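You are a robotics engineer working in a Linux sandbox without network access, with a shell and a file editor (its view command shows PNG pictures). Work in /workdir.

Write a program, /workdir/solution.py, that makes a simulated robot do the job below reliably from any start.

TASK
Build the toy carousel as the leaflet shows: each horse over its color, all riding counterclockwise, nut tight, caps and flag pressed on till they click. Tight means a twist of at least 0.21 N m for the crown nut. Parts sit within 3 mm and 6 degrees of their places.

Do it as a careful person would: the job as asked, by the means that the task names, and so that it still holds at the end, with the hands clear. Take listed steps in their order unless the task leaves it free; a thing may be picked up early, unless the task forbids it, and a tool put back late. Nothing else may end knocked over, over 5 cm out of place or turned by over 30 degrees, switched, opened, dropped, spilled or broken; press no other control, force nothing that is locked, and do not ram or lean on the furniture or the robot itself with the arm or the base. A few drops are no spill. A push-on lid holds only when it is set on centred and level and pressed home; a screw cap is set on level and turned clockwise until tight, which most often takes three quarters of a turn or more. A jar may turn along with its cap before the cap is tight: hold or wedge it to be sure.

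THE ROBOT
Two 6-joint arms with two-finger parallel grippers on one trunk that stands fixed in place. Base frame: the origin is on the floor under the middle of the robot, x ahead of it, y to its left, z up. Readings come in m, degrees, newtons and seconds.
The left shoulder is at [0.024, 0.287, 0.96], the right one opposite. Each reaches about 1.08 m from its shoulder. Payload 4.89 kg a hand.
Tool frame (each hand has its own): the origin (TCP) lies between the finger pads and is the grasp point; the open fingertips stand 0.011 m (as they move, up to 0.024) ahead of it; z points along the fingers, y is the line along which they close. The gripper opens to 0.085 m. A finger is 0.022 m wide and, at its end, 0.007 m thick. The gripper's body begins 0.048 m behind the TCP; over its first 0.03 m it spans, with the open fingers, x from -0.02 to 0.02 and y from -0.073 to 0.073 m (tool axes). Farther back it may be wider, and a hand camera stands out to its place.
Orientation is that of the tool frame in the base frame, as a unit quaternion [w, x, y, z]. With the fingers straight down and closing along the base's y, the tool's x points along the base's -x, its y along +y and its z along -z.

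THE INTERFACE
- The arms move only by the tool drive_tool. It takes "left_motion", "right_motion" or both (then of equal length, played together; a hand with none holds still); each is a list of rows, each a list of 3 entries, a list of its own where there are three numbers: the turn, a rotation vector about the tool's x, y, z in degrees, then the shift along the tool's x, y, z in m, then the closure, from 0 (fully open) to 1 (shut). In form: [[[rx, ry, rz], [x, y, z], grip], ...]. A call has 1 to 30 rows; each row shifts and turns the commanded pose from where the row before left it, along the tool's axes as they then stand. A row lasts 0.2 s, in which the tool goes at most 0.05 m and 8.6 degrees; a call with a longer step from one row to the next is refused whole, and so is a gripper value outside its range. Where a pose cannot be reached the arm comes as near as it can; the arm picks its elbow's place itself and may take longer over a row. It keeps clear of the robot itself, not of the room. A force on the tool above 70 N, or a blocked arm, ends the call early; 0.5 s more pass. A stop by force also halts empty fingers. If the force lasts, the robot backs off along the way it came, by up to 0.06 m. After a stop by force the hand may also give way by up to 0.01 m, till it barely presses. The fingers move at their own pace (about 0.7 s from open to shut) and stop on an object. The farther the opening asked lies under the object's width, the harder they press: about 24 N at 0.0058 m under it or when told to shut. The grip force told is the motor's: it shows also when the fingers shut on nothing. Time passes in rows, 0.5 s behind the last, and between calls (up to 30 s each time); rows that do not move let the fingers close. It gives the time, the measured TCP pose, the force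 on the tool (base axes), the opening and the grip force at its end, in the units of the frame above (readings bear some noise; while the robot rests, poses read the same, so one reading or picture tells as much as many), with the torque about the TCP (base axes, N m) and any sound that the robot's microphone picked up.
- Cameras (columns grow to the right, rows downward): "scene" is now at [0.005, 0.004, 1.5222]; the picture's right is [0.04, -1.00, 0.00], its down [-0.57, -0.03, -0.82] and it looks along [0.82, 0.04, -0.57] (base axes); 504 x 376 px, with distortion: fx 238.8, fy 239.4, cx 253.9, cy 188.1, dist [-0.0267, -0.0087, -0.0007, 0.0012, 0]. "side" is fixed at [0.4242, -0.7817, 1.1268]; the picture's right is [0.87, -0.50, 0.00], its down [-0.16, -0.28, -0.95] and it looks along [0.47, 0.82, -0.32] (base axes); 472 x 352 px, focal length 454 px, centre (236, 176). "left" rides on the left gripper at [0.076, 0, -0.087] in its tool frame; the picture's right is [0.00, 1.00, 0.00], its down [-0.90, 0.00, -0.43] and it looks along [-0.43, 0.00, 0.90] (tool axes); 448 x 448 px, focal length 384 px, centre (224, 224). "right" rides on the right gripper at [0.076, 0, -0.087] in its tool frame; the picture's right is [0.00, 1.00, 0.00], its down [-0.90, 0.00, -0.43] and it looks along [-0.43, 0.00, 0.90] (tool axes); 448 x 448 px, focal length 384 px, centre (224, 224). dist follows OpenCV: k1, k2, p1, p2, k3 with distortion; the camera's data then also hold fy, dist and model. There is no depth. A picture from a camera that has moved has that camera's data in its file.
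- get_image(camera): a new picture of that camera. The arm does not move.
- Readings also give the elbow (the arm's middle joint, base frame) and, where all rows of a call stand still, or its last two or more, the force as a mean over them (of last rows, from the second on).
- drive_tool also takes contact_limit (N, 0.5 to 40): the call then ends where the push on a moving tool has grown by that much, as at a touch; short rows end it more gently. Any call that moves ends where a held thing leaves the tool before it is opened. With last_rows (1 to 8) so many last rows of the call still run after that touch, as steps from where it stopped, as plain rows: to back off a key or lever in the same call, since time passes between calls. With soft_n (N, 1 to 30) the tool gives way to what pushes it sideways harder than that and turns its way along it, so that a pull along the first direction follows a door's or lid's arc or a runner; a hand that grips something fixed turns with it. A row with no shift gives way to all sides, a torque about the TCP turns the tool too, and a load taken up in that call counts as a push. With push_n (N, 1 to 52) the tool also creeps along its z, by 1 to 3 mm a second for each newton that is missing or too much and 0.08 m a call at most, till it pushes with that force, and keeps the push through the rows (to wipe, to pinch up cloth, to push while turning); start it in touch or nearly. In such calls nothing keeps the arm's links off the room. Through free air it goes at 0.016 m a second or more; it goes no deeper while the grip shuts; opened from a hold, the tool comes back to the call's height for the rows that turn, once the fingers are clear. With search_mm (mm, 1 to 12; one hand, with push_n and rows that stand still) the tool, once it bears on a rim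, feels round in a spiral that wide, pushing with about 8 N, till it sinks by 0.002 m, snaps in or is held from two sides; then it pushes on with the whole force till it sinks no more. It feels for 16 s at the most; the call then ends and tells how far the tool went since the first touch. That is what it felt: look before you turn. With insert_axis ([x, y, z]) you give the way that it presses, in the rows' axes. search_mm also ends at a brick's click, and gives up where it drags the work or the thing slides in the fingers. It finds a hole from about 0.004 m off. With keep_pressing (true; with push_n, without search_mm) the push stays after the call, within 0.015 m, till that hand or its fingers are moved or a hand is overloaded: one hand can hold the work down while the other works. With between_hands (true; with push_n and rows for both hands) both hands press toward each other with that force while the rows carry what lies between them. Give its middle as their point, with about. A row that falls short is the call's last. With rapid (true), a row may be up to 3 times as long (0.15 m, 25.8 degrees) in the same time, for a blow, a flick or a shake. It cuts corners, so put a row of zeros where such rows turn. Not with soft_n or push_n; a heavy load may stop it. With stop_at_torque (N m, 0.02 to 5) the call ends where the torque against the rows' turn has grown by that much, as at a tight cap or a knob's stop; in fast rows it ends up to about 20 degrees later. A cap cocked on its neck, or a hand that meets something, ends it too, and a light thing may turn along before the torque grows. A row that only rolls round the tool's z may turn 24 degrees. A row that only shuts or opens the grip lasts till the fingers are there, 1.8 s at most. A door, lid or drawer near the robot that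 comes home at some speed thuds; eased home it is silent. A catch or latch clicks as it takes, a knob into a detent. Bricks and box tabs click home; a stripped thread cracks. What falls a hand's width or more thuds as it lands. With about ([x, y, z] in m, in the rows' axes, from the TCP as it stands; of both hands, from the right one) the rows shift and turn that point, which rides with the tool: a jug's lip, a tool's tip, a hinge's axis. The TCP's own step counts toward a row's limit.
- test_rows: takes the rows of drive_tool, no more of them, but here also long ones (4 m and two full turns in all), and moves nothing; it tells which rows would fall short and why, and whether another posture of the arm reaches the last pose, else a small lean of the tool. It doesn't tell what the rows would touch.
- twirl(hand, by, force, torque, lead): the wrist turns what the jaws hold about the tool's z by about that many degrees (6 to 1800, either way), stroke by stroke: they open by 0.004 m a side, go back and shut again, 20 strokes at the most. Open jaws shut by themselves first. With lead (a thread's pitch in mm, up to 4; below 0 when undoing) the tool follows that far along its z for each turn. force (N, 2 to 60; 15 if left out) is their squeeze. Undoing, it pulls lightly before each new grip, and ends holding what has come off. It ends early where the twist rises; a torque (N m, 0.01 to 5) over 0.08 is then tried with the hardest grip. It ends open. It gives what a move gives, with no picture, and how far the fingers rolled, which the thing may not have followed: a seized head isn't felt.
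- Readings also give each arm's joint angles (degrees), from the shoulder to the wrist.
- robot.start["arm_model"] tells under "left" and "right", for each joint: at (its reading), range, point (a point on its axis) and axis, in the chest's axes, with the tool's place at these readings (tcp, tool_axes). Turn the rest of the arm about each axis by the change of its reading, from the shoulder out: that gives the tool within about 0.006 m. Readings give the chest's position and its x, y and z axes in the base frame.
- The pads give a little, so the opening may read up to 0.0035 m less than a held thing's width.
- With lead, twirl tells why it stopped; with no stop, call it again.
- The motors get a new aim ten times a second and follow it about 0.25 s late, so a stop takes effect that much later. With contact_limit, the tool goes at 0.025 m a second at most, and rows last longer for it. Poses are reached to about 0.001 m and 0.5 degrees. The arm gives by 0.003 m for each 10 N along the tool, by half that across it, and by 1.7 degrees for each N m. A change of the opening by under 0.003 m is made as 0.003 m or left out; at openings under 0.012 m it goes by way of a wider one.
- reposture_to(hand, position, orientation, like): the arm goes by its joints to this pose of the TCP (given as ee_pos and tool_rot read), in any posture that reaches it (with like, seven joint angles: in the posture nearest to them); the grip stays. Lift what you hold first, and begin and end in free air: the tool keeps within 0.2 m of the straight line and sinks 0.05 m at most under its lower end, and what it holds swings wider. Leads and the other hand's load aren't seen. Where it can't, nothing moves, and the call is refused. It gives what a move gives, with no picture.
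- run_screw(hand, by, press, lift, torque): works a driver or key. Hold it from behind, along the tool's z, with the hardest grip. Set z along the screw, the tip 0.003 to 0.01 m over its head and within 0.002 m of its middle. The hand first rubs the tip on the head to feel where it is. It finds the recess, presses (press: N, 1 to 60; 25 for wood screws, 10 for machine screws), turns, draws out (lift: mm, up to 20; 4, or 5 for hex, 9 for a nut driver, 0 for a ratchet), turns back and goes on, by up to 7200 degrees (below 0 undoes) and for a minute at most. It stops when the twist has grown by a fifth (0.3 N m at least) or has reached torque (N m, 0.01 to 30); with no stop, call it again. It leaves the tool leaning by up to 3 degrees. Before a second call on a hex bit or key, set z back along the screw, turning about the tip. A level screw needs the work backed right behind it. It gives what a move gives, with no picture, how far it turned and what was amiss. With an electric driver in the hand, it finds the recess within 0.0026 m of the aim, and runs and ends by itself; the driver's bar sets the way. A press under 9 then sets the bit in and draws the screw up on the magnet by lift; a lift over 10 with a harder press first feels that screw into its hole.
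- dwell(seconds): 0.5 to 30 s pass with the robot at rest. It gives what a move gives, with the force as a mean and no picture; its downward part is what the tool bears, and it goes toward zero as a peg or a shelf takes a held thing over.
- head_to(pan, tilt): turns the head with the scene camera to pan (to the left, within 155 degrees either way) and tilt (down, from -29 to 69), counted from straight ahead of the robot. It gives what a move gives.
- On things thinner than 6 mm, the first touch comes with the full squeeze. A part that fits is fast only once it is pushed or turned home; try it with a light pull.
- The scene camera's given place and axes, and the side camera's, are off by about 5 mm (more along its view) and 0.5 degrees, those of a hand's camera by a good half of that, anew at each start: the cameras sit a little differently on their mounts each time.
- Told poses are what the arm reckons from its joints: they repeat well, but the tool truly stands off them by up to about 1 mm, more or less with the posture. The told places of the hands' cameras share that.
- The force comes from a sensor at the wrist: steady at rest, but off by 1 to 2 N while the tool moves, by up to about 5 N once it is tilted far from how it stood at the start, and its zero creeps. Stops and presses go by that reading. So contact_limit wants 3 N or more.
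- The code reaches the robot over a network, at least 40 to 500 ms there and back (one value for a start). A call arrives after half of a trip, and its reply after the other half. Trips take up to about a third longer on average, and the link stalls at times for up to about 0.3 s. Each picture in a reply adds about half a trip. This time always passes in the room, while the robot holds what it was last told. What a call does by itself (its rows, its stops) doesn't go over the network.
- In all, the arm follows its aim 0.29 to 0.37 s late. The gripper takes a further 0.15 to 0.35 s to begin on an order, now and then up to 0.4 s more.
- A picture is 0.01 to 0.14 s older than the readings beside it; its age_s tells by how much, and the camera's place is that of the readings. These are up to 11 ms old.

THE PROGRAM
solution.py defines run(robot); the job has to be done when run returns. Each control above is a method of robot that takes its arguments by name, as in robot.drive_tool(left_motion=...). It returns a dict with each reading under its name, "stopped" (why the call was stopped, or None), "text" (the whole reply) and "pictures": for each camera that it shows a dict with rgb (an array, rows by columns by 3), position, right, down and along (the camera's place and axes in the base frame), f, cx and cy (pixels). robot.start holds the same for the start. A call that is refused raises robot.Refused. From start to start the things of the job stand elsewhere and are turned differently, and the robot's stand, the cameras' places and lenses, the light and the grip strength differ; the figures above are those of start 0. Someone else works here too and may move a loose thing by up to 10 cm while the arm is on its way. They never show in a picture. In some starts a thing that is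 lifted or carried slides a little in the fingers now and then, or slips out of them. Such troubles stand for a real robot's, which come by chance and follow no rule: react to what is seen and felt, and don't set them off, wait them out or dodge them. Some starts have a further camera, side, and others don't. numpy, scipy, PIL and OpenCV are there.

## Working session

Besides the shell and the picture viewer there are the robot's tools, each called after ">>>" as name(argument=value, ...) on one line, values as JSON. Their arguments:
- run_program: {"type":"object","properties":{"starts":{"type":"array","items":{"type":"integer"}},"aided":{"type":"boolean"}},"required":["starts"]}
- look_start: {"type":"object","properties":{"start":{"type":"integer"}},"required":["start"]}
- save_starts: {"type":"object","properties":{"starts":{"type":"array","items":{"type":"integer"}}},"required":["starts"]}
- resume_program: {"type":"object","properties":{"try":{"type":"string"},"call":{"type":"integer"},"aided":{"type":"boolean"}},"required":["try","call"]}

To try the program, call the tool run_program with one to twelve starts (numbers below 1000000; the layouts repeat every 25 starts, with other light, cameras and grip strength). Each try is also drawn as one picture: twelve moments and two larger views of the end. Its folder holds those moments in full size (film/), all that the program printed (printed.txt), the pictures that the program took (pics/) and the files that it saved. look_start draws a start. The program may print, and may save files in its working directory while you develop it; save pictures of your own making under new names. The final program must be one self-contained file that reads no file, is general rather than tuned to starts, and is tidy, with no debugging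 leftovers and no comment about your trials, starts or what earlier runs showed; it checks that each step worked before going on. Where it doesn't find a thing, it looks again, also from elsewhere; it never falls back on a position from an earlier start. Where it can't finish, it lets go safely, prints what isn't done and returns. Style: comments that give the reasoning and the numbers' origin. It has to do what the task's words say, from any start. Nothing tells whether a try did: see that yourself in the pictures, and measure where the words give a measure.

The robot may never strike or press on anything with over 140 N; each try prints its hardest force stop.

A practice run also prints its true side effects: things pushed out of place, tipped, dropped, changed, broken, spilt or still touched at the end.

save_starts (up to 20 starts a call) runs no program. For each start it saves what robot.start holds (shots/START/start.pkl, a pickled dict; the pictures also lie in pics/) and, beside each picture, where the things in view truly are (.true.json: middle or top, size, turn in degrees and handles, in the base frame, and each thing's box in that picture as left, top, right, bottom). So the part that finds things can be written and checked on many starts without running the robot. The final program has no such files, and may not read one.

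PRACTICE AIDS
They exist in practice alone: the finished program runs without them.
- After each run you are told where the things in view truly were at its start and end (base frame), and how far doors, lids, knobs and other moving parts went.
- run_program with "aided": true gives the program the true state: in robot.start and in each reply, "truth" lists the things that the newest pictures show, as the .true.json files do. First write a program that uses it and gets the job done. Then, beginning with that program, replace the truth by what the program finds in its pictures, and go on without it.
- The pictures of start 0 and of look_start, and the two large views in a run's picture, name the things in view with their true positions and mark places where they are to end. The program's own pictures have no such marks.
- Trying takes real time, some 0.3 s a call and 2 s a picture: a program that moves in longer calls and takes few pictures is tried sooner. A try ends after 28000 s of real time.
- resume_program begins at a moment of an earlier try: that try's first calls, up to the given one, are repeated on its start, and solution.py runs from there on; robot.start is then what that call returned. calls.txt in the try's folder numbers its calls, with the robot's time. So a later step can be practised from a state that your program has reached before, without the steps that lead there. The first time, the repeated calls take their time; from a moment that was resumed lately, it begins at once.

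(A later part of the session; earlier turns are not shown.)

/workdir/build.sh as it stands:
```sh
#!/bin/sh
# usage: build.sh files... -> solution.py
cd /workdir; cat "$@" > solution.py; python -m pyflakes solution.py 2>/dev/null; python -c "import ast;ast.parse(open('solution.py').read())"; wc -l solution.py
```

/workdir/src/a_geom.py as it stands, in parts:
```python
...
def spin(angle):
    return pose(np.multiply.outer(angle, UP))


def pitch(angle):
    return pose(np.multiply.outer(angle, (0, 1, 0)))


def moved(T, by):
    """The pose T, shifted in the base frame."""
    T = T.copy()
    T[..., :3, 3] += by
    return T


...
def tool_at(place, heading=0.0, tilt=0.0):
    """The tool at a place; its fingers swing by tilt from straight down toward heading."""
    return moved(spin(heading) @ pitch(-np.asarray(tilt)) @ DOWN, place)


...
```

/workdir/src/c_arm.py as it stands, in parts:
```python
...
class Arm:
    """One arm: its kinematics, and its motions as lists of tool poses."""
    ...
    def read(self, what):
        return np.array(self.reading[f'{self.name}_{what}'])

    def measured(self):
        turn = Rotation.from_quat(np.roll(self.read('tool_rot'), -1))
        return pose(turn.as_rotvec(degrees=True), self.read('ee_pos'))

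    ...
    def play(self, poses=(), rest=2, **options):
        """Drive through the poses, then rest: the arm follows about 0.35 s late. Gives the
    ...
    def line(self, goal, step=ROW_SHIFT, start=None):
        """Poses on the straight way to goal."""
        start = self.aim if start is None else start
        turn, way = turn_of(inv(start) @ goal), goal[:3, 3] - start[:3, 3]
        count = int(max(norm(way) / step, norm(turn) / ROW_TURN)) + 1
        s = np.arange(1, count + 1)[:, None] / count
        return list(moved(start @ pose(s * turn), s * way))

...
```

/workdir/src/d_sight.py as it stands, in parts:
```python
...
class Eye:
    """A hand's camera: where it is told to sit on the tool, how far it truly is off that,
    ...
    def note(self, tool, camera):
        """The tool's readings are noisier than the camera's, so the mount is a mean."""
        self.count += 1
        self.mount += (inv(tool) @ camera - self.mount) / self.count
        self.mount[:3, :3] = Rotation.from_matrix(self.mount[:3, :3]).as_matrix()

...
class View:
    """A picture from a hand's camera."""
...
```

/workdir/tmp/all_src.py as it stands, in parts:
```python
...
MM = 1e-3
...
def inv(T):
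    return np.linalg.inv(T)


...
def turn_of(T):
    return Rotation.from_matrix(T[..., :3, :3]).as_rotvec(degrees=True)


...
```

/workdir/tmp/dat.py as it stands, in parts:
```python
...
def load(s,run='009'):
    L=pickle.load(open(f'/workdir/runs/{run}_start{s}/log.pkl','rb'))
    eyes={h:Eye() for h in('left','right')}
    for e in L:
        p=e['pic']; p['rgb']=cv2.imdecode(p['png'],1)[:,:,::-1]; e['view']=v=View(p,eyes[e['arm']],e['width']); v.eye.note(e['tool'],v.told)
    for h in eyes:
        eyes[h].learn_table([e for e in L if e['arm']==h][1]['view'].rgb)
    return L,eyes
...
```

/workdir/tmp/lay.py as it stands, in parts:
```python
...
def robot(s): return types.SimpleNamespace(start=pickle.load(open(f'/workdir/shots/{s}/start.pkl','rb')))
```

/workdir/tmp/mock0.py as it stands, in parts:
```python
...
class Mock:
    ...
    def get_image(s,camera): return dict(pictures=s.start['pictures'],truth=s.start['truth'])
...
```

View /workdir/tmp/s0_scene.png

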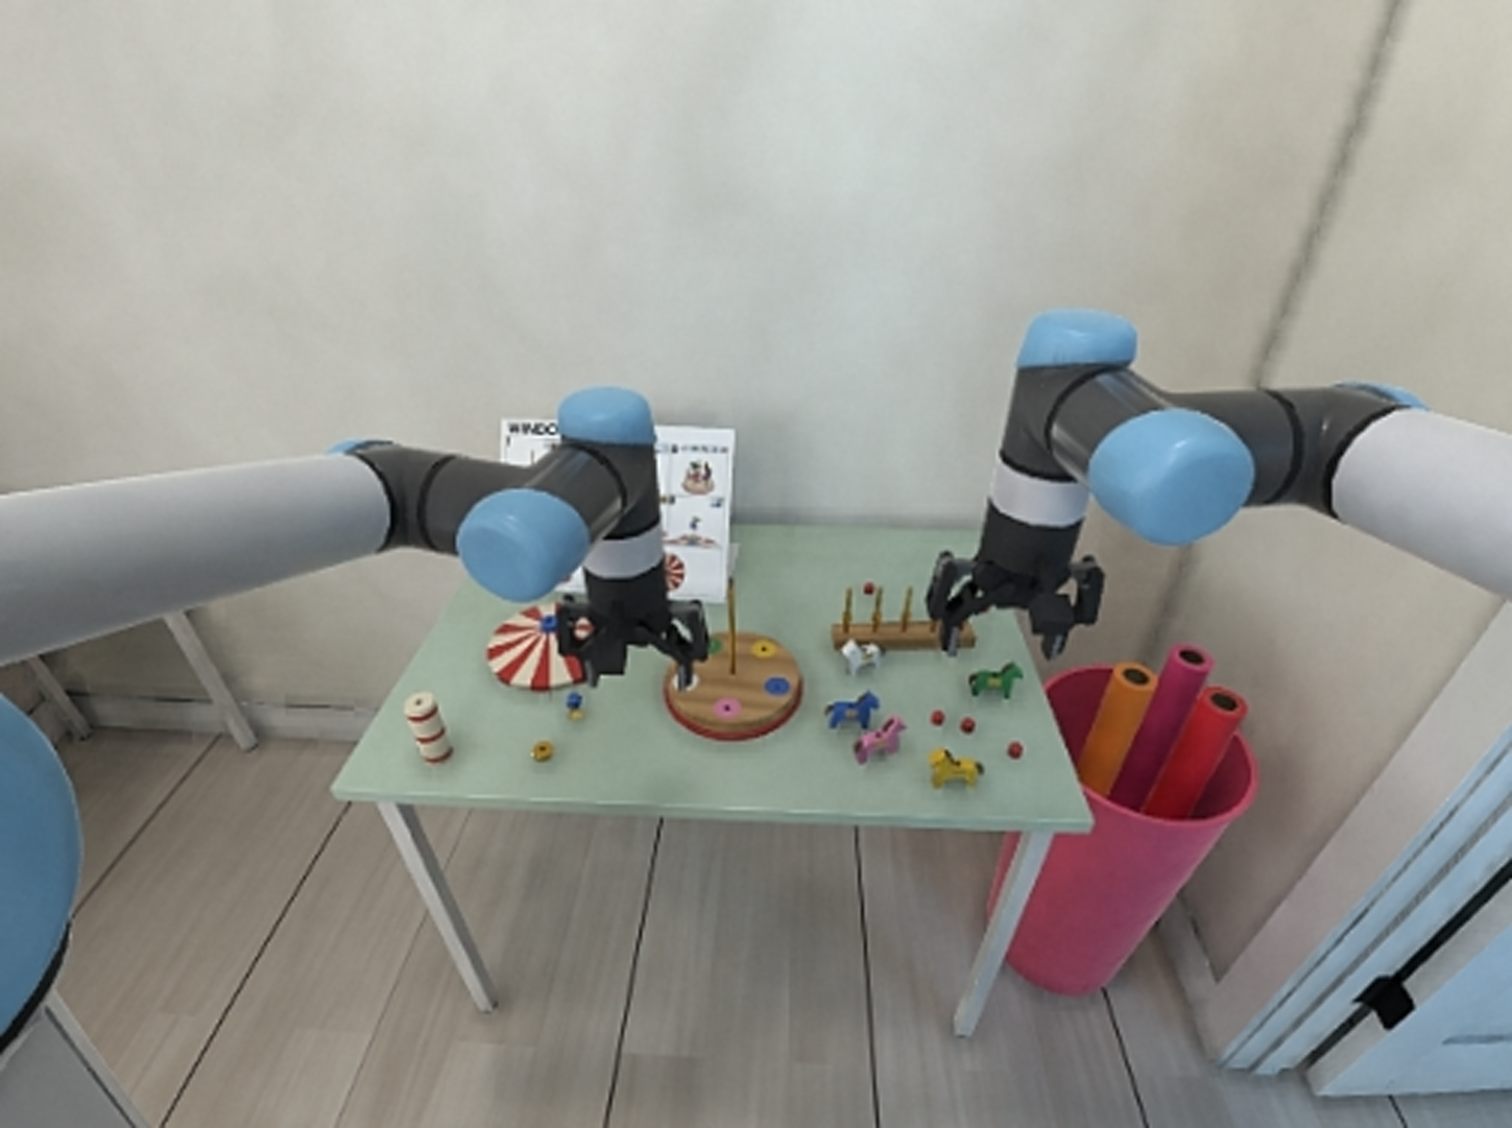

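```bash
cd /workdir; cat dev/xlib.py dev/e3.py dev/e4.py dev/e5.py; cat tmp/m4.py tmp/m5.py tmp/m7.py tmp/feas.py tmp/mock0.py; cat runs/008_start20/printed.txt | tail -60
```

```text
import numpy as np, time, pickle, os
from scipy.spatial.transform import Rotation as Rot
def Rz(d): return Rot.from_euler('z',d,degrees=True).as_matrix()
def Ry(d): return Rot.from_euler('y',d,degrees=True).as_matrix()
def Rx(d): return Rot.from_euler('x',d,degrees=True).as_matrix()
DOWN=np.diag([-1.,1,-1])
def toolR(yaw,tilt=0,roll=0): return Rz(yaw)@Ry(-tilt)@DOWN@Rz(roll)
def q2R(q): return Rot.from_quat([q[1],q[2],q[3],q[0]]).as_matrix()
def R2q(R):
    q=Rot.from_matrix(R).as_quat(); return [float(q[3]),float(q[0]),float(q[1]),float(q[2])]
CAMP=np.array([0.076,0,-0.087]); CAMA=np.array([-0.4302,0,0.9027])
class X:
    def __init__(s,robot):
        s.r=robot; s.last=robot.start; s.grip={'left':0.,'right':0.}; s.n=0; s.cmd={}
        for h in s.grip:
            if s.last[h+'_gripper_width']<0.08: s.grip[h]=1. if s.last[h+'_finger_force']>1 else 1-s.last[h+'_gripper_width']/0.085
    def pose(s,h): return np.array(s.last[h+'_ee_pos']),q2R(s.last[h+'_tool_rot'])
    def show(s,h,tag=''):
        l=s.last
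        print(f"{tag} t={l['time_s']} pos={l[h+'_ee_pos']} F={l[h+'_wrist_force']} T={l[h+'_torque']} w={l[h+'_gripper_width']} ff={l[h+'_finger_force']} j={l[h+'_joint angles']} stopped={l['stopped']}")
    def extra(s):
        t=s.last['text']
        for ln in t.split('\n'):
            if not ln.startswith(('left_','right_','time_s','chest','head pan')) and 'joints allow' not in ln: print('   |',ln)
    def drive(s,h,rows,**kw):
        s.last=s.r.drive_tool(**{h+'_motion':rows},**kw); return s.last
    def move(s,h,p,R=None,grip=None,step=0.04,astep=8,still=0,**kw):
        p0,R0=s.cmd.get(h) or s.pose(h); p=np.array(p,float)
        if R is None: R=R0
        if grip is not None: s.grip[h]=float(grip)
        rv=Rot.from_matrix(R0.T@R).as_rotvec(degrees=True)
        n=max(1,int(np.ceil(np.linalg.norm(p-p0)/step)),int(np.ceil(np.linalg.norm(rv)/astep)))
        rows=[];Rc=R0;dR=Rot.from_rotvec(rv/n,degrees=True).as_matrix()
        for i in range(n):
            rows.append([(rv/n).tolist(),(Rc.T@(p-p0)/n).tolist(),s.grip[h]]); Rc=Rc@dR
        rows+=[[[0,0,0],[0,0,0],s.grip[h]]]*still
        for i in range(0,len(rows),30):
            s.drive(h,rows[i:i+30],**kw)
            if s.last['stopped']: break
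        p1,R1=s.pose(h); s.cmd[h]=None if s.last['stopped'] or 'out of reach' in s.last['text'] else (p,R)
        print(f'move {h} to {p.round(4)} err {((p1-p)*1000).round(1)} ang {np.degrees(Rot.from_matrix(R1.T@R).magnitude()):.2f}'); s.show(h); s.extra()
        return s.last
    def setgrip(s,h,g,n=1):
        s.grip[h]=float(g); s.drive(h,[[[0,0,0],[0,0,0],float(g)]]*n); s.show(h,'grip'); s.extra()
    def pic(s,c,name=None):
        r=s.r.get_image(camera=c); 
        if 'left_ee_pos' in r: s.last=r
        if name:
            d={k:v for k,v in s.last.items()}; d.update(r)
            pickle.dump(d,open(f'{name}.pkl','wb'))
        return r['pictures'][c]
    def look(s,h,target,dist,R,name=None,up=0,via=None,**kw):
        # camera at dist from the target, which shows 'up' degrees above the middle of the picture
        a=R@(Ry(-up)@CAMA)
        p=np.array(target)-a*dist-R@CAMP
        q=ik(h,p,R)
        if q is None or q[3]<8 or abs(q[6])>172: print('skip',name,q); return
        if via:
            p0,R0=s.pose(h)
            s.move(h,[p0[0],p0[1],max(via,p0[2])],R0); s.move(h,[p[0],p[1],max(via,p[2])],R)
        s.move(h,p,R,**kw)
        return s.pic(h,name)
def ik(h,p,R):
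    sg=1 if h=='right' else -1
    b=np.array([0.06,-0.42*sg,0.96]); z=R[:,2]
    w=np.array(p)-0.242*z-b; d=np.hypot(w[0],w[1])
    az=np.arctan2(w[1],w[0])-sg*np.arcsin(0.134/d)
    f=np.array([np.cos(az),np.sin(az),0]); n=np.array([-f[1],f[0],0])
    a=np.cross(z,n); a/=np.linalg.norm(a)
    c=w-0.1*a; u,v=c@f,c[2]; L=np.hypot(u,v)
    cq=(L*L-0.425**2-0.392**2)/(2*0.425*0.392)
    if abs(cq)>1: return None
    q4=np.arccos(cq); q2=np.arctan2(u,v)-np.arctan2(0.392*np.sin(q4),0.425+0.392*np.cos(q4))
    q5=q2+q4+np.arctan2(a[2],a@f); q6=np.pi/2-sg*np.arcsin(z@n)
    q7=sg*np.arctan2(np.cross(-a,R[:,0])@z,-a@R[:,0])
    return np.degrees([sg*az,q2,0,q4,q5,q6,q7])

Z=np.array([0,0,1.])
def still(x,h,n=2): x.drive(h,[[[0,0,0],[0,0,0],x.grip[h]]]*n); x.show(h,' still'); x.extra()
def rel(x,h,d,**kw): x.move(h,(x.cmd.get(h) or x.pose(h))[0]+np.array(d),None if not x.cmd.get(h) else x.cmd[h][1],**kw)
def truth(x,name): return [t for t in x.last['truth'] if name in t['name']]
Z=np.array([0,0,1.])
def still(x,h,n=2): x.drive(h,[[[0,0,0],[0,0,0],x.grip[h]]]*n); x.show(h,' still'); x.extra()
def rel(x,h,d,**kw): x.move(h,x.pose(h)[0]+np.array(d),None,**kw)
def run(robot):
    x=X(robot)
    D=np.array([0.849,0.0653,0.])
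    x.move('right',[0.55,-0.4,1.08],toolR(0)); still(x,'right'); x.last=robot.dwell(seconds=1); x.show('right','dwell')
    x.move('right',[0.65,-0.3,1.0],toolR(30,20)); x.last=robot.dwell(seconds=1); x.show('right','dwell'); still(x,'right')
    x.move('right',[0.55,-0.4,1.08],toolR(0),still=2); x.last=robot.dwell(seconds=1); x.show('right','dwell')
    print('--- table touch')
    x.move('right',[0.70,-0.40,0.80],toolR(0),grip=1,still=3)
    rel(x,'right',[0,0,-0.05],step=0.002,contact_limit=4); still(x,'right',3); still(x,'right',3)
    rel(x,'right',[0,0,-0.002],still=3); rel(x,'right',[0,0,-0.002],still=3); still(x,'right',3)
    rel(x,'right',[0,0,0.15],still=2)
    print('--- column')
    R=toolR(-15,35); C=np.array([0.66,0.375,0.835])
    x.move('left',C+Z*0.15,R,grip=0.2); x.move('left',C+Z*0.04,R,still=2); x.pic('left','col_pre'); x.move('left',C,R,still=2); x.move('left',C,R,still=2)
    x.setgrip('left',1); x.pic('left','col_hold')
    x.move('left',C+Z*0.22,R,still=3)
    x.move('left',D+Z*(0.835+0.215),R,still=3); x.move('left',D+Z*(0.835+0.212),R,still=3); x.pic('left','col_over')
    rel(x,'left',[0,0,-0.03],step=0.002,contact_limit=4); still(x,'left',3)
    x.move('left',D+Z*0.86,R,step=0.005,contact_limit=6); still(x,'left',3); x.pic('side','col_on')
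    x.setgrip('left',0.2); x.move('left',x.pose('left')[0]-R[:,2]*0.1,R); x.move('left',[0.6,0.35,1.05],toolR(0))
    print('--- poles')
    R=toolR(15,20)
    for P,ang,off in(((0.904,-0.137),234.1,0),((0.910,-0.184),306.1,0.002),((0.917,-0.232),162.1,0.0035)):
        P=np.array([*P,0.853]); Hh=D+0.072*np.array([np.cos(np.radians(ang)),np.sin(np.radians(ang)),0])+[0,off,0]
        x.move('right',P+Z*0.08,R,grip=0.65,still=2); x.move('right',P+Z*0.03,R,still=2); x.move('right',P,R,still=2); x.move('right',P,R,still=2)
        x.setgrip('right',1); still(x,'right',3)
        rel(x,'right',[0,0,0.005],still=3); rel(x,'right',[0,0,0.05],step=0.01,still=3); x.pic('right',f'pole_hold{ang:.0f}')
        x.move('right',Hh+Z*0.91,R,still=2); x.move('right',Hh+Z*0.883,R,still=3); x.move('right',Hh+Z*0.883,R,still=2); x.pic('right',f'pole_over{ang:.0f}')
        rel(x,'right',[0,0,-0.035],step=0.002,contact_limit=4); still(x,'right',3)
        if x.pose('right')[0][2]>0.87:
            x.drive('right',[[[0,0,0],[0,0,0],1.]]*5,push_n=15,search_mm=5,insert_axis=(-R.T@Z).tolist()); x.show('right','search'); x.extra()
        for k in range(3): rel(x,'right',[0,0,-0.002],still=3)
        x.pic('right',f'pole_in{ang:.0f}')
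        if off==0:
            for k in range(4): rel(x,'right',[0,0,0.003],still=3)
            rel(x,'right',[0,0,-0.035],step=0.002,contact_limit=15); still(x,'right',3)
        x.setgrip('right',0.65); rel(x,'right',[0,0,0.08])
    x.pic('side','poles')
def run(robot):
    x=X(robot); r='right'; l='left'
    rel(x,r,[0,0,0.08],still=2); x.cmd[r]=None
    D=np.array([0.849,0.067,0.]); P=np.array([0.807,0.009,0])
    print('--- horse')
    R=toolR(-90,25); G=np.array([0.765,-0.190,0.773])-0.012*R[:,2]
    x.move(r,G+Z*0.15,R,grip=0.5,still=2); x.cmd[r]=None; x.move(r,G+Z*0.05,R,still=2); x.move(r,G,R,still=2); x.pic(r,'horse_pre')
    x.setgrip(r,1); x.move(r,G+Z*0.16,R,still=2); x.pic(r,'horse_hold')
    R=toolR(-36,25); S=P+Z*(0.783+0.033)-0.012*R[:,2]
    x.move(r,S+Z*0.085,R,still=2); x.move(r,S+Z*0.06,R,still=2); x.pic(r,'horse_over')
    x.move(r,S-Z*0.005,R,step=0.003,contact_limit=4); still(x,r,3); x.pic(r,'horse_on'); x.pic('side','horse_side')
    x.setgrip(r,0.7); rel(x,r,[0,0,0.12],still=2); x.pic(r,'horse_after'); print(truth(x,'horse')); 
    print('--- cap')
    R=toolR(10,0); G=np.array([0.639,-0.402,0.7665])
    x.move(r,G+Z*0.15,R,grip=0.5); x.move(r,G+Z*0.03,R,still=2); x.move(r,G,R,still=2); x.pic(r,'cap_pre'); x.setgrip(r,1)
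    x.move(r,G+Z*0.16,R,still=2); x.pic(r,'cap_hold')
    x.move(r,P+Z*0.93,R,still=2); x.move(r,P+Z*0.889,R,still=2); x.pic(r,'cap_over')
    x.move(r,P+Z*0.86,R,step=0.002,contact_limit=4); still(x,r,3)
    for k in range(14):
        rel(x,r,[0,0,-0.0015],still=3)
        if x.last['right_wrist_force'][2]>35: break
    x.pic(r,'cap_on')
    x.move(r,x.pose(r)[0],R,still=3); x.setgrip(r,0.6); rel(x,r,[0,0,0.08],still=2); x.pic(r,'cap_after'); print(truth(x,'cap'))
    x.move(r,[0.6,-0.35,1.05],toolR(0))
    print('--- canopy')
    R=toolR(-15,15); C=np.array([0.86,0.345,0.])
    x.move(l,C+Z*0.95,R,grip=0.4);x.move(l,C+Z*0.84,R,still=2); x.last=robot.dwell(seconds=3); x.last=robot.get_image(camera='left')|{k:v for k,v in x.last.items() if k!='truth'}
    C=np.array(truth(x,'canopy')[0]['centre'])*[1,1,0]; print(C)
    x.move(l,C+Z*0.84,R,still=2)
    G=C+Z*0.787-0.024*R[:,2]
    x.move(l,G,R,still=2); x.pic(l,'can_pre'); x.setgrip(l,1); still(x,l,3)
    x.move(l,G+Z*0.22,R,still=3); x.pic(l,'can_hold')
    x.move(l,G-C+D+Z*0.22,R,still=3); x.pic(l,'can_over'); x.pic('side','can_side')
    x.move(l,G-C+D+Z*0.11,R,step=0.003,contact_limit=4); still(x,l,3)
    x.setgrip(l,0.4); rel(x,l,[0,0,0.06],still=2); x.pic(l,'can_after'); print(truth(x,'canopy'),truth(x,'deck'))
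    x.move(l,[0.62,0.2,1.0],toolR(0))
    print('--- nut')
    R=toolR(-25,0); G=np.array([0.6236,0.1446,0.7665])
    x.move(l,G+Z*0.05,R,still=2); x.move(l,G,R,still=2); x.pic(l,'nut_pre'); x.setgrip(l,1)
    x.move(l,G+Z*0.225,R,still=2); x.pic(l,'nut_hold'); x.move(l,D+Z*0.985,R,still=2); x.move(l,D+Z*0.976,R,still=2); x.pic(l,'nut_over')
    x.move(l,D+Z*0.93,R,step=0.002,contact_limit=4); still(x,l,3); x.pic(l,'nut_on')
    print('MARK')
def run(robot):
    x=X(robot); r='right'; l='left'; x.grip[l]=1.
    D=np.array([0.849,0.067,0.])
    for k in range(6):
        x.last=robot.twirl(hand=l,by=720,lead=1.25,torque=0.3); x.show(l,'twirl'); x.extra(); x.pic(l,f'tw{k}'); print(x.last['truth'][0])
        if 'twist' in x.last['text'] or 'tight' in x.last['text']: break
    x.cmd[l]=None
    x.setgrip(l,0.45); rel(x,l,[0,0,0.04],still=2); x.pic(l,'nut_after'); x.pic('side','nut_side')
from dat import *
res={}
for s in range(25,37):
    L,eyes=load(s); deck=Part('deck',DECK,'wood')
    for h in eyes:
        E=[e for e in L if e['arm']==h and e['tag'] in('survey','deck')]; t=time.time()
        tr=lambda e:[a for a in e['truth'] if 'deck' in a['name']]
        last=[x for x in [tr(e)[0] for e in E if tr(e)] if x['centre'][2]<0.845][-1]; E=[e for e in E if tr(e) and norm(np.subtract(tr(e)[0]['centre'],last['centre']))<1e-3 and (e['tag']=='deck' or e is E[1])]
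        f=search(E[0]['view'],deck,[],0.74,RESTS['deck'],15)
        f=f or search(E[-1]["view"],deck,[],0.74,RESTS["deck"],15)
        t1=time.time(); T,sup=calibrate(eyes[h],[e['view'] for e in E],f.pose); res[s,h]=eyes[h].error,T
        print(s,h,len(E),'first %.2f %.2f %.2f'%(f.support,f.share,f.ground),'sup %.2f'%sup,turn_of(eyes[h].error),eyes[h].error[:3,3]/MM,'deck',(T[:3,3]-np.r_[last['centre'][:2],0.74])/MM,'%.2f'%wrap(bearing(T[:2,0])-last['yaw']),'%.1f %.1f'%(t1-t,time.time()-t1))
pickle.dump(res,open('cal.pkl','wb'))
from dat import *
cal=pickle.load(open('cal.pkl','rb'))
def kit():
    return ([Part('deck',DECK,'wood'),Part('canopy',CANOPY,'blue'),Part('rack',RACK,'wood'),Part('column',COLUMN,'cream')]+[Part('horse',horse_shape(c),c,c+' horse') for c in COLOURS]+[Part('flag',FLAG,'blue'),Part('nut',NUT,'gold')]+[Part('cap',CAP,'red') for _ in range(5)])
for s in [int(a) for a in sys.argv[1:]] or range(25,37):
    L,eyes=load(s)
    for h in eyes: eyes[h].error=cal[s,h][0]
    parts=kit(); t=time.time(); V=[e for e in L if e['tag']=='survey']; out=[]
    for p in list(parts):
        for e in V:
            f=search(e['view'],p,[(q.shape,q.pose) for q in parts if q.pose is not None],0.74,RESTS[p.kind])
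            if f:
                p.pose=f.pose; p.fit=f; p.e=e; T=[a for a in e['truth'] if p.kind in a['name'] and (p.kind!='horse' or 'pole' not in a['name'])]
                a=min(T,key=lambda a:norm(a['centre']-p.middle())) if T else None
                out.append('%s %.2f/%.2f/%.2f'%(p.name[:4],f.support,f.share,f.ground)+(' e%.1f'%(norm((a['centre']-p.middle())[:2])/MM) if a else '')+(' y%.0f'%wrap(bearing(p.pose[:2,0])-a['yaw']) if a and p.kind=='horse' else '')+(' lean%.0f'%lean(p.pose) if lean(p.pose)>1 else ''))
                if p.kind=='rack':
                    for H in RACK_HOLES: q=Part('pole',POLE,'gold'); q.pose=p.pose@H; parts.append(q)
                break
        else: out.append('**NO '+p.name)
    print(s,'%.0fs'%(time.time()-t),'; '.join(out))
from near import *
import collections
R=collections.defaultdict(list)
for s in range(25,37):
    G=None
    for _,e,p in cases([s],('column','horse','pole','cap','canopy'),('pre','closed','lifted','carried','back')):
        v=e['view']; ax=v.tool[:3,:3]; oth=[]
        if e['tag']=='pre':
            f=Fit(v,p.shape,p.pose,oth,slack(p,p.pose),10); T0=f.pose; G=None; P=p; continue
        if e['tag']=='closed':
            fr=np.c_[freedom((1,2,4),(1.5,2,0),np.c_[np.cross(ax[:,1],UP),ax[:,1],UP])]
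            f=Fit(v,P.shape,T0,oth,fr,10,v.tool[:3,3]); G=inv(v.tool)@f.pose; d=inv(v.tool)@T0; row=[s,'%.2f'%f.support,'shift',(put(G,P.shape.middle[None])-put(d,P.shape.middle[None]))[0]/MM,'turn',turn_of(G@inv(d)),'y %.1f'%(G[1,3]/MM),'w %.1f'%(e['width']/MM)]; R[p.kind].append(row)
        if G is None: continue
        fr=freedom((0.5,2,0.5),(1.5,0.5,3),np.c_[np.cross(ax[:,1],UP),ax[:,1],UP])
        f=Fit(v,P.shape,v.tool@G,oth,fr,10,v.tool[:3,3]); N=inv(v.tool)@f.pose
        row+=[e['tag'][:2],'%.2f'%f.support,(N[:3,3]-G[:3,3])/MM,'%.1f'%turn_of(N@inv(G))[1]]
np.set_printoptions(precision=1)
for k in R:
    print(k)
    for r in R[k][:12 if k!='cap' else 20]: print(' ',' '.join(str(x) for x in r).replace('[ ','[').replace('  ',' ').replace('. ','.0 '))
import sys,time; sys.path.insert(0,'tmp'); import lay
exec(''.join(open(f'src/{f}.py').read() for f in('a_geom','b_shapes','c_arm','e_plan')))
dx=float(sys.argv[1])
for s in range(25):
    r=lay.robot(s); arms=[Arm(r,'left'),Arm(r,'right')]; parts=lay.layout(globals(),s); P=Planner(arms,parts); P.table=0.74
    K=lambda k:[p for p in parts if p.kind==k]; deck=K('deck')[0]; deck.pose=moved(deck.pose,(dx,0,0)); D=deck.pose; out=[]; t0=time.time()
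    def do(p,to,rise):
        m=P.carry(p,p.pose,to,rise); p.pose=to
        out.append('  --  ' if m is None else f'{m.arm.name[0]}{m.cost:.0f}/{np.sign(-m.pick[2,0])*(180-lean(m.pick)):.0f}'.ljust(6))
    do(K('column')[0],D@shift(z=.03),.19); out.append('|')
    for c,p in zip(COLOURS,K('pole')): do(p,D@SEATS[c]@shift(z=.01),.035)
    out.append('|')
    for p in K('horse'): do(p,D@SEATS[p.colour]@shift(z=.044)@spin(90),.085)
    out.append('|')
    for c,p in zip(COLOURS,K('cap')): do(p,D@SEATS[c]@shift(z=.1095),.03)
    out.append('|')
    do(K('canopy')[0],D@shift(z=.124),.095)
    print(f'{s:2d}',' '.join(out),f'{time.time()-t0:.1f}s')
import sys,os; sys.path.insert(0,'/workdir/tmp'); import lay
exec(open('/workdir/solution.py').read())
os.makedirs('/workdir/tmp/m',exist_ok=True); os.chdir('/workdir/tmp/m')
class Mock:
    def __init__(s,n):
        s.start=lay.robot(n).start; s.start['truth']=lay.truth_of(n); s.r=dict(s.start); s.T={h:Arm(s,h).aim for h in('left','right')}; s.rows=0
    def drive_tool(s,**k):
        for h in s.T:
            for t,p,g in k.get(h+'_motion',[]):
                assert norm(np.array(t))<8.6 and norm(np.array(p))<0.05
                s.T[h]=s.T[h]@pose(t,p); s.r['time_s']+=0.2; s.r[h+'_gripper_width']=max(0.04,0.085*(1-g))
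            s.r[h+'_ee_pos']=s.T[h][:3,3]; s.r[h+'_tool_rot']=np.roll(Rotation.from_matrix(s.T[h][:3,:3]).as_quat(),1)
        s.r['time_s']+=0.7; return dict(s.r)
    def get_image(s,camera): return dict(pictures=s.start['pictures'],truth=s.start['truth'])
    def dwell(s,seconds): return s.r
import time;t=time.time(); m=Mock(int(sys.argv[1])); run(m); print(m.r['time_s'],time.time()-t)
twirl t=387.8 pos=[0.8499, 0.067, 0.9522] F=[-0.2, -0.1, 0.3] T=[0.02, -0.04, 0.02] w=0.0422 ff=0.0 j=[15.3, 58.9, 0.0, 28.9, 87.7, 90.5, -9.8] stopped=None
   | fingers rolled: 720.0
   | strokes: 6
{'name': 'carousel deck', 'centre': [0.849, 0.067, 0.843], 'size': [0.212, 0.212, 0.206], 'yaw': -108.0, 'tilt': 0, 'foot_top_z': [0.74, 0.946]}
twirl t=441.3 pos=[0.8492, 0.0669, 0.949] F=[-0.1, 0.1, 0.2] T=[0.0, -0.02, 0.03] w=0.0414 ff=0.1 j=[15.5, 59.4, 0.0, 28.3, 87.1, 91.3, -9.7] stopped=None
   | fingers rolled: 720.0
   | strokes: 6
{'name': 'carousel deck', 'centre': [0.849, 0.067, 0.843], 'size': [0.212, 0.212, 0.206], 'yaw': -108.0, 'tilt': 0, 'foot_top_z': [0.74, 0.946]}
twirl t=496.0 pos=[0.8492, 0.0671, 0.9466] F=[0.3, -0.3, -0.1] T=[0.04, 0.02, 0.04] w=0.0411 ff=0.1 j=[15.6, 59.4, 0.0, 28.7, 87.4, 91.3, -9.8] stopped=None
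   | fingers rolled: 720.0
   | strokes: 6
{'name': 'carousel deck', 'centre': [0.849, 0.067, 0.843], 'size': [0.212, 0.212, 0.206], 'yaw': -108.0, 'tilt': 0, 'foot_top_z': [0.74, 0.946]}
twirl t=509.7 pos=[0.8492, 0.0673, 0.9465] F=[-0.3, -0.1, -0.3] T=[0.04, -0.05, 0.03] w=0.0414 ff=0.1 j=[15.5, 59.5, 0.0, 28.5, 87.3, 91.2, -37.7] stopped=the twist at the wrist rose to the torque asked for
   | fingers rolled: 18.0
   | strokes: 2
   | stopped: the twist at the wrist rose to the torque asked for
{'name': 'carousel deck', 'centre': [0.849, 0.067, 0.843], 'size': [0.212, 0.212, 0.206], 'yaw': -108.0, 'tilt': 0, 'foot_top_z': [0.74, 0.946]}
grip t=511.3 pos=[0.8492, 0.0672, 0.9465] F=[0.1, -0.1, -0.2] T=[0.03, 0.0, 0.04] w=0.0462 ff=0.1 j=[15.5, 59.5, 0.0, 28.5, 87.3, 91.2, -37.7] stopped=None
move left to [0.8492 0.0672 0.9865] err [-0.1  0.1  0.3] ang 0.00
 t=512.8 pos=[0.8491, 0.0673, 0.9868] F=[-0.3, 0.0, -0.1] T=[0.0, -0.05, 0.02] w=0.0462 ff=0.1 j=[15.5, 60.8, 0.0, 20.1, 80.1, 91.2, -37.7] stopped=None
```

```bash
cd /workdir; cat > dev/e7.py <<'EOF'

import pickle
def run(robot):
    arm=Arm(robot,'right'); log=[]
    eye=Eye()
    def pic():
        v=View(robot.get_image(camera='right')['pictures']['right'],eye,0.085); eye.note(arm.measured(),v.told); return v.told
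    def rec(tag,goal):
        log.append((tag,goal,arm.measured(),pic(),arm.read('joint angles'),arm.reading['time_s'])); pickle.dump(log,open('log.pkl','wb'))
    base=tool_at((0.75,-0.25,1.0),20,15)
    arm.play(arm.line(base),rest=3); rec('base',base)
    for ax in range(3):
        for k in range(10):
            g=moved(arm.aim,np.eye(3)[ax]*0.00025); arm.play([g]); rec('ax%d'%ax,g)
    for k in range(8):
        g=arm.aim@spin(0.15); arm.play([g]); rec('roll',g)
    for k in range(8):
        g=arm.aim@pitch(0.15); arm.play([g]); rec('pitch',g)
    # one long slow line, many tiny rows
    g=moved(arm.aim,(0.0003,0.0002,-0.02)); arm.play(arm.line(g,0.002)); rec('down',g)
    for k in range(8):
        g=moved(arm.aim,(0,0,-0.004)); arm.play(arm.line(g,0.002),contact_limit=4); rec('downc',g)
    for k in range(3):
        arm.play(rest=3); rec('rest',arm.aim)
    rng=np.random.default_rng(0)
    for k in range(12):
        g=moved(base,rng.uniform(-0.02,0.02,3)); arm.play(arm.line(g)); rec('rand',g)
EOF
./build.sh src/a_geom.py src/b_shapes.py src/c_arm.py src/d_sight.py dev/e7.py
```

```text
882 solution.py
```

>>> run_program(starts=[0])

```text
start 0: the program ran to its end; ended at 120 s after 142 calls; force stops 0; side effects: none; picture: runs/010_start0/film.png
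truly, at the start (base frame, m): carousel deck middle [0.801, 0.078, 0.843], turned -92.0 degrees; center column middle [0.645, 0.474, 0.792], turned -134.0 degrees; horse pole middle [0.914, -0.098, 0.799], turned -175.0 degrees; carousel horse middle [0.68, -0.13, 0.772], turned -66.0 degrees; horse pole middle [0.918, -0.145, 0.799], turned -175.0 degrees; carousel horse middle [0.732, -0.097, 0.772], turned -91.0 degrees; horse pole middle [0.922, -0.193, 0.799], turned -175.0 degrees; carousel horse middle [0.636, -0.227, 0.772], turned 95.0 degrees; horse pole middle [0.926, -0.241, 0.799], turned -175.0 degrees; carousel horse middle [0.806, -0.315, 0.772], turned -94.0 degrees; horse pole middle [0.93, -0.289, 0.799], turned -175.0 degrees; carousel horse middle [0.851, -0.122, 0.772], turned 117.0 degrees; striped canopy middle [0.877, 0.377, 0.768], turned 86.0 degrees; pole cap middle [0.733, -0.265, 0.748], turned -81.0 degrees; pole cap middle [1.055, -0.149, 0.748], turned 108.0 degrees; pole cap middle [0.746, -0.224, 0.748], turned -113.0 degrees
truly, at the end (base frame, m): carousel deck middle [0.801, 0.078, 0.843], turned -92.0 degrees; center column middle [0.645, 0.474, 0.792], turned -134.0 degrees; horse pole middle [0.914, -0.098, 0.799], turned -175.0 degrees; carousel horse middle [0.68, -0.13, 0.772], turned -66.0 degrees; horse pole middle [0.918, -0.145, 0.799], turned -175.0 degrees; carousel horse middle [0.732, -0.097, 0.772], turned -91.0 degrees; horse pole middle [0.922, -0.193, 0.799], turned -175.0 degrees; carousel horse middle [0.636, -0.227, 0.772], turned 95.0 degrees; horse pole middle [0.926, -0.241, 0.799], turned -175.0 degrees; carousel horse middle [0.806, -0.315, 0.772], turned -94.0 degrees; horse pole middle [0.93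, -0.289, 0.799], turned -175.0 degrees; carousel horse middle [0.851, -0.122, 0.772], turned 117.0 degrees; striped canopy middle [0.877, 0.377, 0.768], turned 86.0 degrees; pole cap middle [0.733, -0.265, 0.748], turned -81.0 degrees; pole cap middle [1.055, -0.149, 0.748], turned 108.0 degrees; pole cap middle [0.746, -0.224, 0.748], turned -113.0 degrees
```

```bash
cd /workdir/tmp; cat > q1.py <<'EOF'
from dat import *
L=pickle.load(open('/workdir/runs/010_start0/log.pkl','rb'))
e=Eye()
for l in L: e.note(l[2],l[3])
B=L[0][1]
for tag,g,m,c,j,t in L:
    T=c@inv(e.mount)
    print(tag.ljust(6),'goal',(g[:3,3]-B[:3,3])/MM,'got',(T[:3,3]-B[:3,3])/MM,'err',(T[:3,3]-g[:3,3])/MM,'rot',turn_of(inv(g)@T))
EOF
OMP_NUM_THREADS=1 python q1.py
```

```text
base   goal [0. 0. 0.] got [ 0.06 -0.29 -0.14] err [ 0.06 -0.29 -0.14] rot [0.15 0.18 0.24]
ax0    goal [0.25 0.   0.  ] got [ 0.04 -0.18 -0.16] err [-0.21 -0.18 -0.16] rot [0.14 0.19 0.23]
ax0    goal [0.5 0.  0. ] got [ 0.05 -0.19 -0.16] err [-0.45 -0.19 -0.16] rot [0.15 0.19 0.23]
ax0    goal [0.75 0.   0.  ] got [ 1.15 -0.19 -0.25] err [ 0.4  -0.19 -0.25] rot [0.14 0.19 0.24]
ax0    goal [1. 0. 0.] got [ 1.15 -0.19 -0.15] err [ 0.15 -0.19 -0.15] rot [0.14 0.19 0.24]
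ax0    goal [1.25 0.   0.  ] got [ 1.15 -0.19 -0.25] err [-0.1  -0.19 -0.25] rot [0.14 0.19 0.24]
ax0    goal [1.5 0.  0. ] got [ 1.15 -0.19 -0.15] err [-0.35 -0.19 -0.15] rot [0.14 0.19 0.24]
ax0    goal [1.75 0.   0.  ] got [ 2.13 -0.06  0.03] err [ 0.38 -0.06  0.03] rot [0.12 0.2  0.23]
ax0    goal [2. 0. 0.] got [ 2.13 -0.06  0.04] err [ 0.13 -0.06  0.04] rot [0.12 0.2  0.23]
ax0    goal [2.25 0.   0.  ] got [ 2.13 -0.06  0.04] err [-0.12 -0.06  0.04] rot [0.12 0.2  0.23]
ax0    goal [2.5 0.  0. ] got [ 2.13 -0.06  0.04] err [-0.37 -0.06  0.04] rot [0.12 0.2  0.23]
ax1    goal [2.5  0.25 0.  ] got [ 2.13 -0.06  0.03] err [-0.37 -0.31  0.03] rot [0.12 0.2  0.23]
ax1    goal [2.5 0.5 0. ] got [ 2.13 -0.06  0.03] err [-0.37 -0.56  0.03] rot [0.12 0.2  0.23]
ax1    goal [2.5  0.75 0.  ] got [ 2.13 -0.06  0.03] err [-0.37 -0.81  0.03] rot [0.12 0.2  0.23]
ax1    goal [2.5 1.  0. ] got [ 2.13 -0.06  0.03] err [-0.37 -1.06  0.03] rot [0.12 0.2  0.23]
ax1    goal [2.5  1.25 0.  ] got [ 3.04  0.86 -0.05] err [ 0.54 -0.39 -0.05] rot [0.12 0.19 0.22]
ax1    goal [2.5 1.5 0. ] got [ 3.04  0.76 -0.05] err [ 0.54 -0.74 -0.05] rot [0.12 0.19 0.22]
ax1    goal [2.5  1.75 0.  ] got [ 3.04  0.86 -0.05] err [ 0.54 -0.89 -0.05] rot [0.12 0.19 0.22]
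ax1    goal [2.5 2.  0. ] got [ 3.04  0.87 -0.05] err [ 0.54 -1.13 -0.05] rot [0.12 0.19 0.22]
ax1    goal [2.5  2.25 0.  ] got [ 3.04  1.72 -0.07] err [ 0.54 -0.53 -0.07] rot [0.14 0.2  0.23]
ax1    goal [2.5 2.5 0. ] got [ 3.04  1.62 -0.07] err [ 0.54 -0.88 -0.07] rot [0.14 0.2  0.23]
ax2    goal [2.5  2.5  0.25] got [ 3.04  1.72 -0.07] err [ 0.54 -0.78 -0.32] rot [0.14 0.2  0.23]
ax2    goal [2.5 2.5 0.5] got [ 3.04  1.72 -0.07] err [ 0.54 -0.78 -0.57] rot [0.14 0.2  0.23]
ax2    goal [2.5  2.5  0.75] got [ 3.04  1.62 -0.07] err [ 0.54 -0.88 -0.82] rot [0.14 0.2  0.23]
ax2    goal [2.5 2.5 1. ] got [2.96 1.72 1.17] err [ 0.46 -0.78  0.17] rot [0.13 0.18 0.25]
ax2    goal [2.5  2.5  1.25] got [2.96 1.73 1.07] err [ 0.46 -0.77 -0.18] rot [0.12 0.18 0.25]
ax2    goal [2.5 2.5 1.5] got [2.96 1.72 1.07] err [ 0.46 -0.78 -0.43] rot [0.13 0.18 0.25]
ax2    goal [2.5  2.5  1.75] got [2.96 1.83 1.07] err [ 0.46 -0.67 -0.68] rot [0.12 0.18 0.25]
ax2    goal [2.5 2.5 2. ] got [2.95 1.74 1.76] err [ 0.45 -0.76 -0.24] rot [0.13 0.18 0.23]
ax2    goal [2.5  2.5  2.25] got [2.95 1.74 1.76] err [ 0.45 -0.76 -0.49] rot [0.13 0.18 0.23]
ax2    goal [2.5 2.5 2.5] got [2.95 1.74 1.76] err [ 0.45 -0.76 -0.74] rot [0.13 0.18 0.23]
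roll   goal [2.5 2.5 2.5] got [2.94 1.74 1.75] err [ 0.44 -0.76 -0.75] rot [0.13 0.19 0.08]
roll   goal [2.5 2.5 2.5] got [2.95 1.74 1.76] err [ 0.45 -0.76 -0.74] rot [ 0.13  0.18 -0.07]
roll   goal [2.5 2.5 2.5] got [2.95 1.74 1.76] err [ 0.45 -0.76 -0.74] rot [ 0.13  0.18 -0.22]
roll   goal [2.5 2.5 2.5] got [2.73 1.75 1.76] err [ 0.23 -0.75 -0.74] rot [0.26 0.18 0.11]
roll   goal [2.5 2.5 2.5] got [2.73 1.75 1.76] err [ 0.23 -0.75 -0.74] rot [ 0.26  0.18 -0.04]
roll   goal [2.5 2.5 2.5] got [2.73 1.76 1.76] err [ 0.23 -0.74 -0.74] rot [ 0.26  0.18 -0.19]
roll   goal [2.5 2.5 2.5] got [2.99 1.82 1.91] err [ 0.49 -0.68 -0.59] rot [-0.08  0.03  0.27]
roll   goal [2.5 2.5 2.5] got [2.99 1.82 1.81] err [ 0.49 -0.68 -0.69] rot [-0.08  0.03  0.12]
pitch  goal [2.5 2.5 2.5] got [2.99 1.82 1.81] err [ 0.49 -0.68 -0.69] rot [-0.08 -0.12  0.12]
pitch  goal [2.5 2.5 2.5] got [2.99 1.82 1.81] err [ 0.49 -0.68 -0.69] rot [-0.08 -0.27  0.12]
pitch  goal [2.5 2.5 2.5] got [2.99 1.82 1.81] err [ 0.49 -0.68 -0.69] rot [-0.08 -0.42  0.12]
pitch  goal [2.5 2.5 2.5] got [3.14 1.93 1.94] err [ 0.64 -0.57 -0.56] rot [0.26 0.07 0.03]
pitch  goal [2.5 2.5 2.5] got [3.14 1.83 1.95] err [ 0.64 -0.67 -0.55] rot [ 0.26 -0.09  0.03]
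pitch  goal [2.5 2.5 2.5] got [3.14 1.83 1.95] err [ 0.64 -0.67 -0.55] rot [ 0.26 -0.24  0.03]
pitch  goal [2.5 2.5 2.5] got [3.28 1.78 1.84] err [ 0.78 -0.72 -0.66] rot [0.12 0.1  0.08]
pitch  goal [2.5 2.5 2.5] got [3.29 1.78 1.95] err [ 0.79 -0.72 -0.55] rot [ 0.12 -0.06  0.09]
down   goal [  2.8   2.7 -17.5] got [  3.3    1.8  -18.43] err [ 0.5  -0.9  -0.93] rot [ 0.13 -0.07  0.07]
downc  goal [  2.8   2.7 -21.5] got [  3.21   1.98 -22.22] err [ 0.41 -0.72 -0.72] rot [ 0.13 -0.07  0.08]
downc  goal [  2.8   2.7 -25.5] got [  3.36   2.12 -26.16] err [ 0.56 -0.58 -0.66] rot [ 0.13 -0.05  0.05]
downc  goal [  2.8   2.7 -29.5] got [  3.69   1.58 -29.85] err [ 0.89 -1.12 -0.35] rot [ 0.12 -0.06  0.08]
downc  goal [  2.8   2.7 -33.5] got [  3.78   1.82 -34.04] err [ 0.98 -0.88 -0.54] rot [ 0.12 -0.06  0.06]
downc  goal [  2.8   2.7 -37.5] got [  3.79   1.89 -37.64] err [ 0.99 -0.81 -0.14] rot [ 0.13 -0.06  0.08]
downc  goal [  2.8   2.7 -41.5] got [  3.98   1.8  -42.34] err [ 1.18 -0.9  -0.84] rot [ 0.12 -0.06  0.07]
downc  goal [  2.8   2.7 -45.5] got [  3.78   1.88 -46.26] err [ 0.98 -0.82 -0.76] rot [ 0.13 -0.05  0.08]
downc  goal [  2.8   2.7 -49.5] got [  3.69   1.79 -50.25] err [ 0.89 -0.91 -0.75] rot [ 0.13 -0.06  0.08]
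rest   goal [  2.8   2.7 -49.5] got [  3.69   1.79 -50.25] err [ 0.89 -0.91 -0.75] rot [ 0.13 -0.06  0.08]
rest   goal [  2.8   2.7 -49.5] got [  3.69   1.79 -50.15] err [ 0.89 -0.91 -0.65] rot [ 0.13 -0.06  0.07]
rest   goal [  2.8   2.7 -49.5] got [  3.69   1.79 -50.15] err [ 0.89 -0.91 -0.65] rot [ 0.13 -0.06  0.08]
rand   goal [  5.48  -9.21 -18.36] got [  6.43  -9.67 -19.07] err [ 0.96 -0.46 -0.71] rot [0.14 0.2  0.22]
rand   goal [-19.34  12.53  16.51] got [-18.69  12.63  16.13] err [ 0.65  0.1  -0.38] rot [ 0.2  -0.04  0.22]
rand   goal [4.27 9.18 1.74] got [5.21 8.61 0.61] err [ 0.94 -0.57 -1.13] rot [ 0.2  -0.03  0.24]
rand   goal [ 17.4   12.63 -19.89] got [ 18.4   12.33 -20.69] err [ 1.   -0.31 -0.8 ] rot [ 0.2  -0.03  0.23]
rand   goal [ 14.3  -18.66   9.19] got [ 15.38 -18.32   8.31] err [ 1.09  0.34 -0.87] rot [ 0.18 -0.03  0.2 ]
rand   goal [-12.97  14.53   1.66] got [-11.51  14.04   0.9 ] err [ 1.46 -0.49 -0.76] rot [ 0.2  -0.02  0.21]
rand   goal [ -8.01  -3.09 -18.87] got [ -6.99  -3.18 -19.78] err [ 1.02 -0.09 -0.91] rot [ 0.21 -0.04  0.22]
rand   goal [-15.03   6.82   5.89] got [-14.11   6.12   4.9 ] err [ 0.92 -0.7  -0.99] rot [ 0.22 -0.02  0.2 ]
rand   goal [ 4.62 -4.65 19.89] got [ 5.37 -4.49 19.26] err [ 0.76  0.17 -0.62] rot [0.2  0.   0.22]
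rand   goal [19.23  7.42  6.02] got [20.51  7.39  5.01] err [ 1.28 -0.03 -1.01] rot [ 0.2  -0.03  0.24]
rand   goal [  7.54  -4.44 -14.6 ] got [  8.8   -4.85 -15.47] err [ 1.27 -0.41 -0.88] rot [ 0.2  -0.04  0.21]
rand   goal [ 8.86  1.01 -7.59] got [ 9.61  0.72 -7.98] err [ 0.75 -0.29 -0.39] rot [ 0.21 -0.03  0.22]
```

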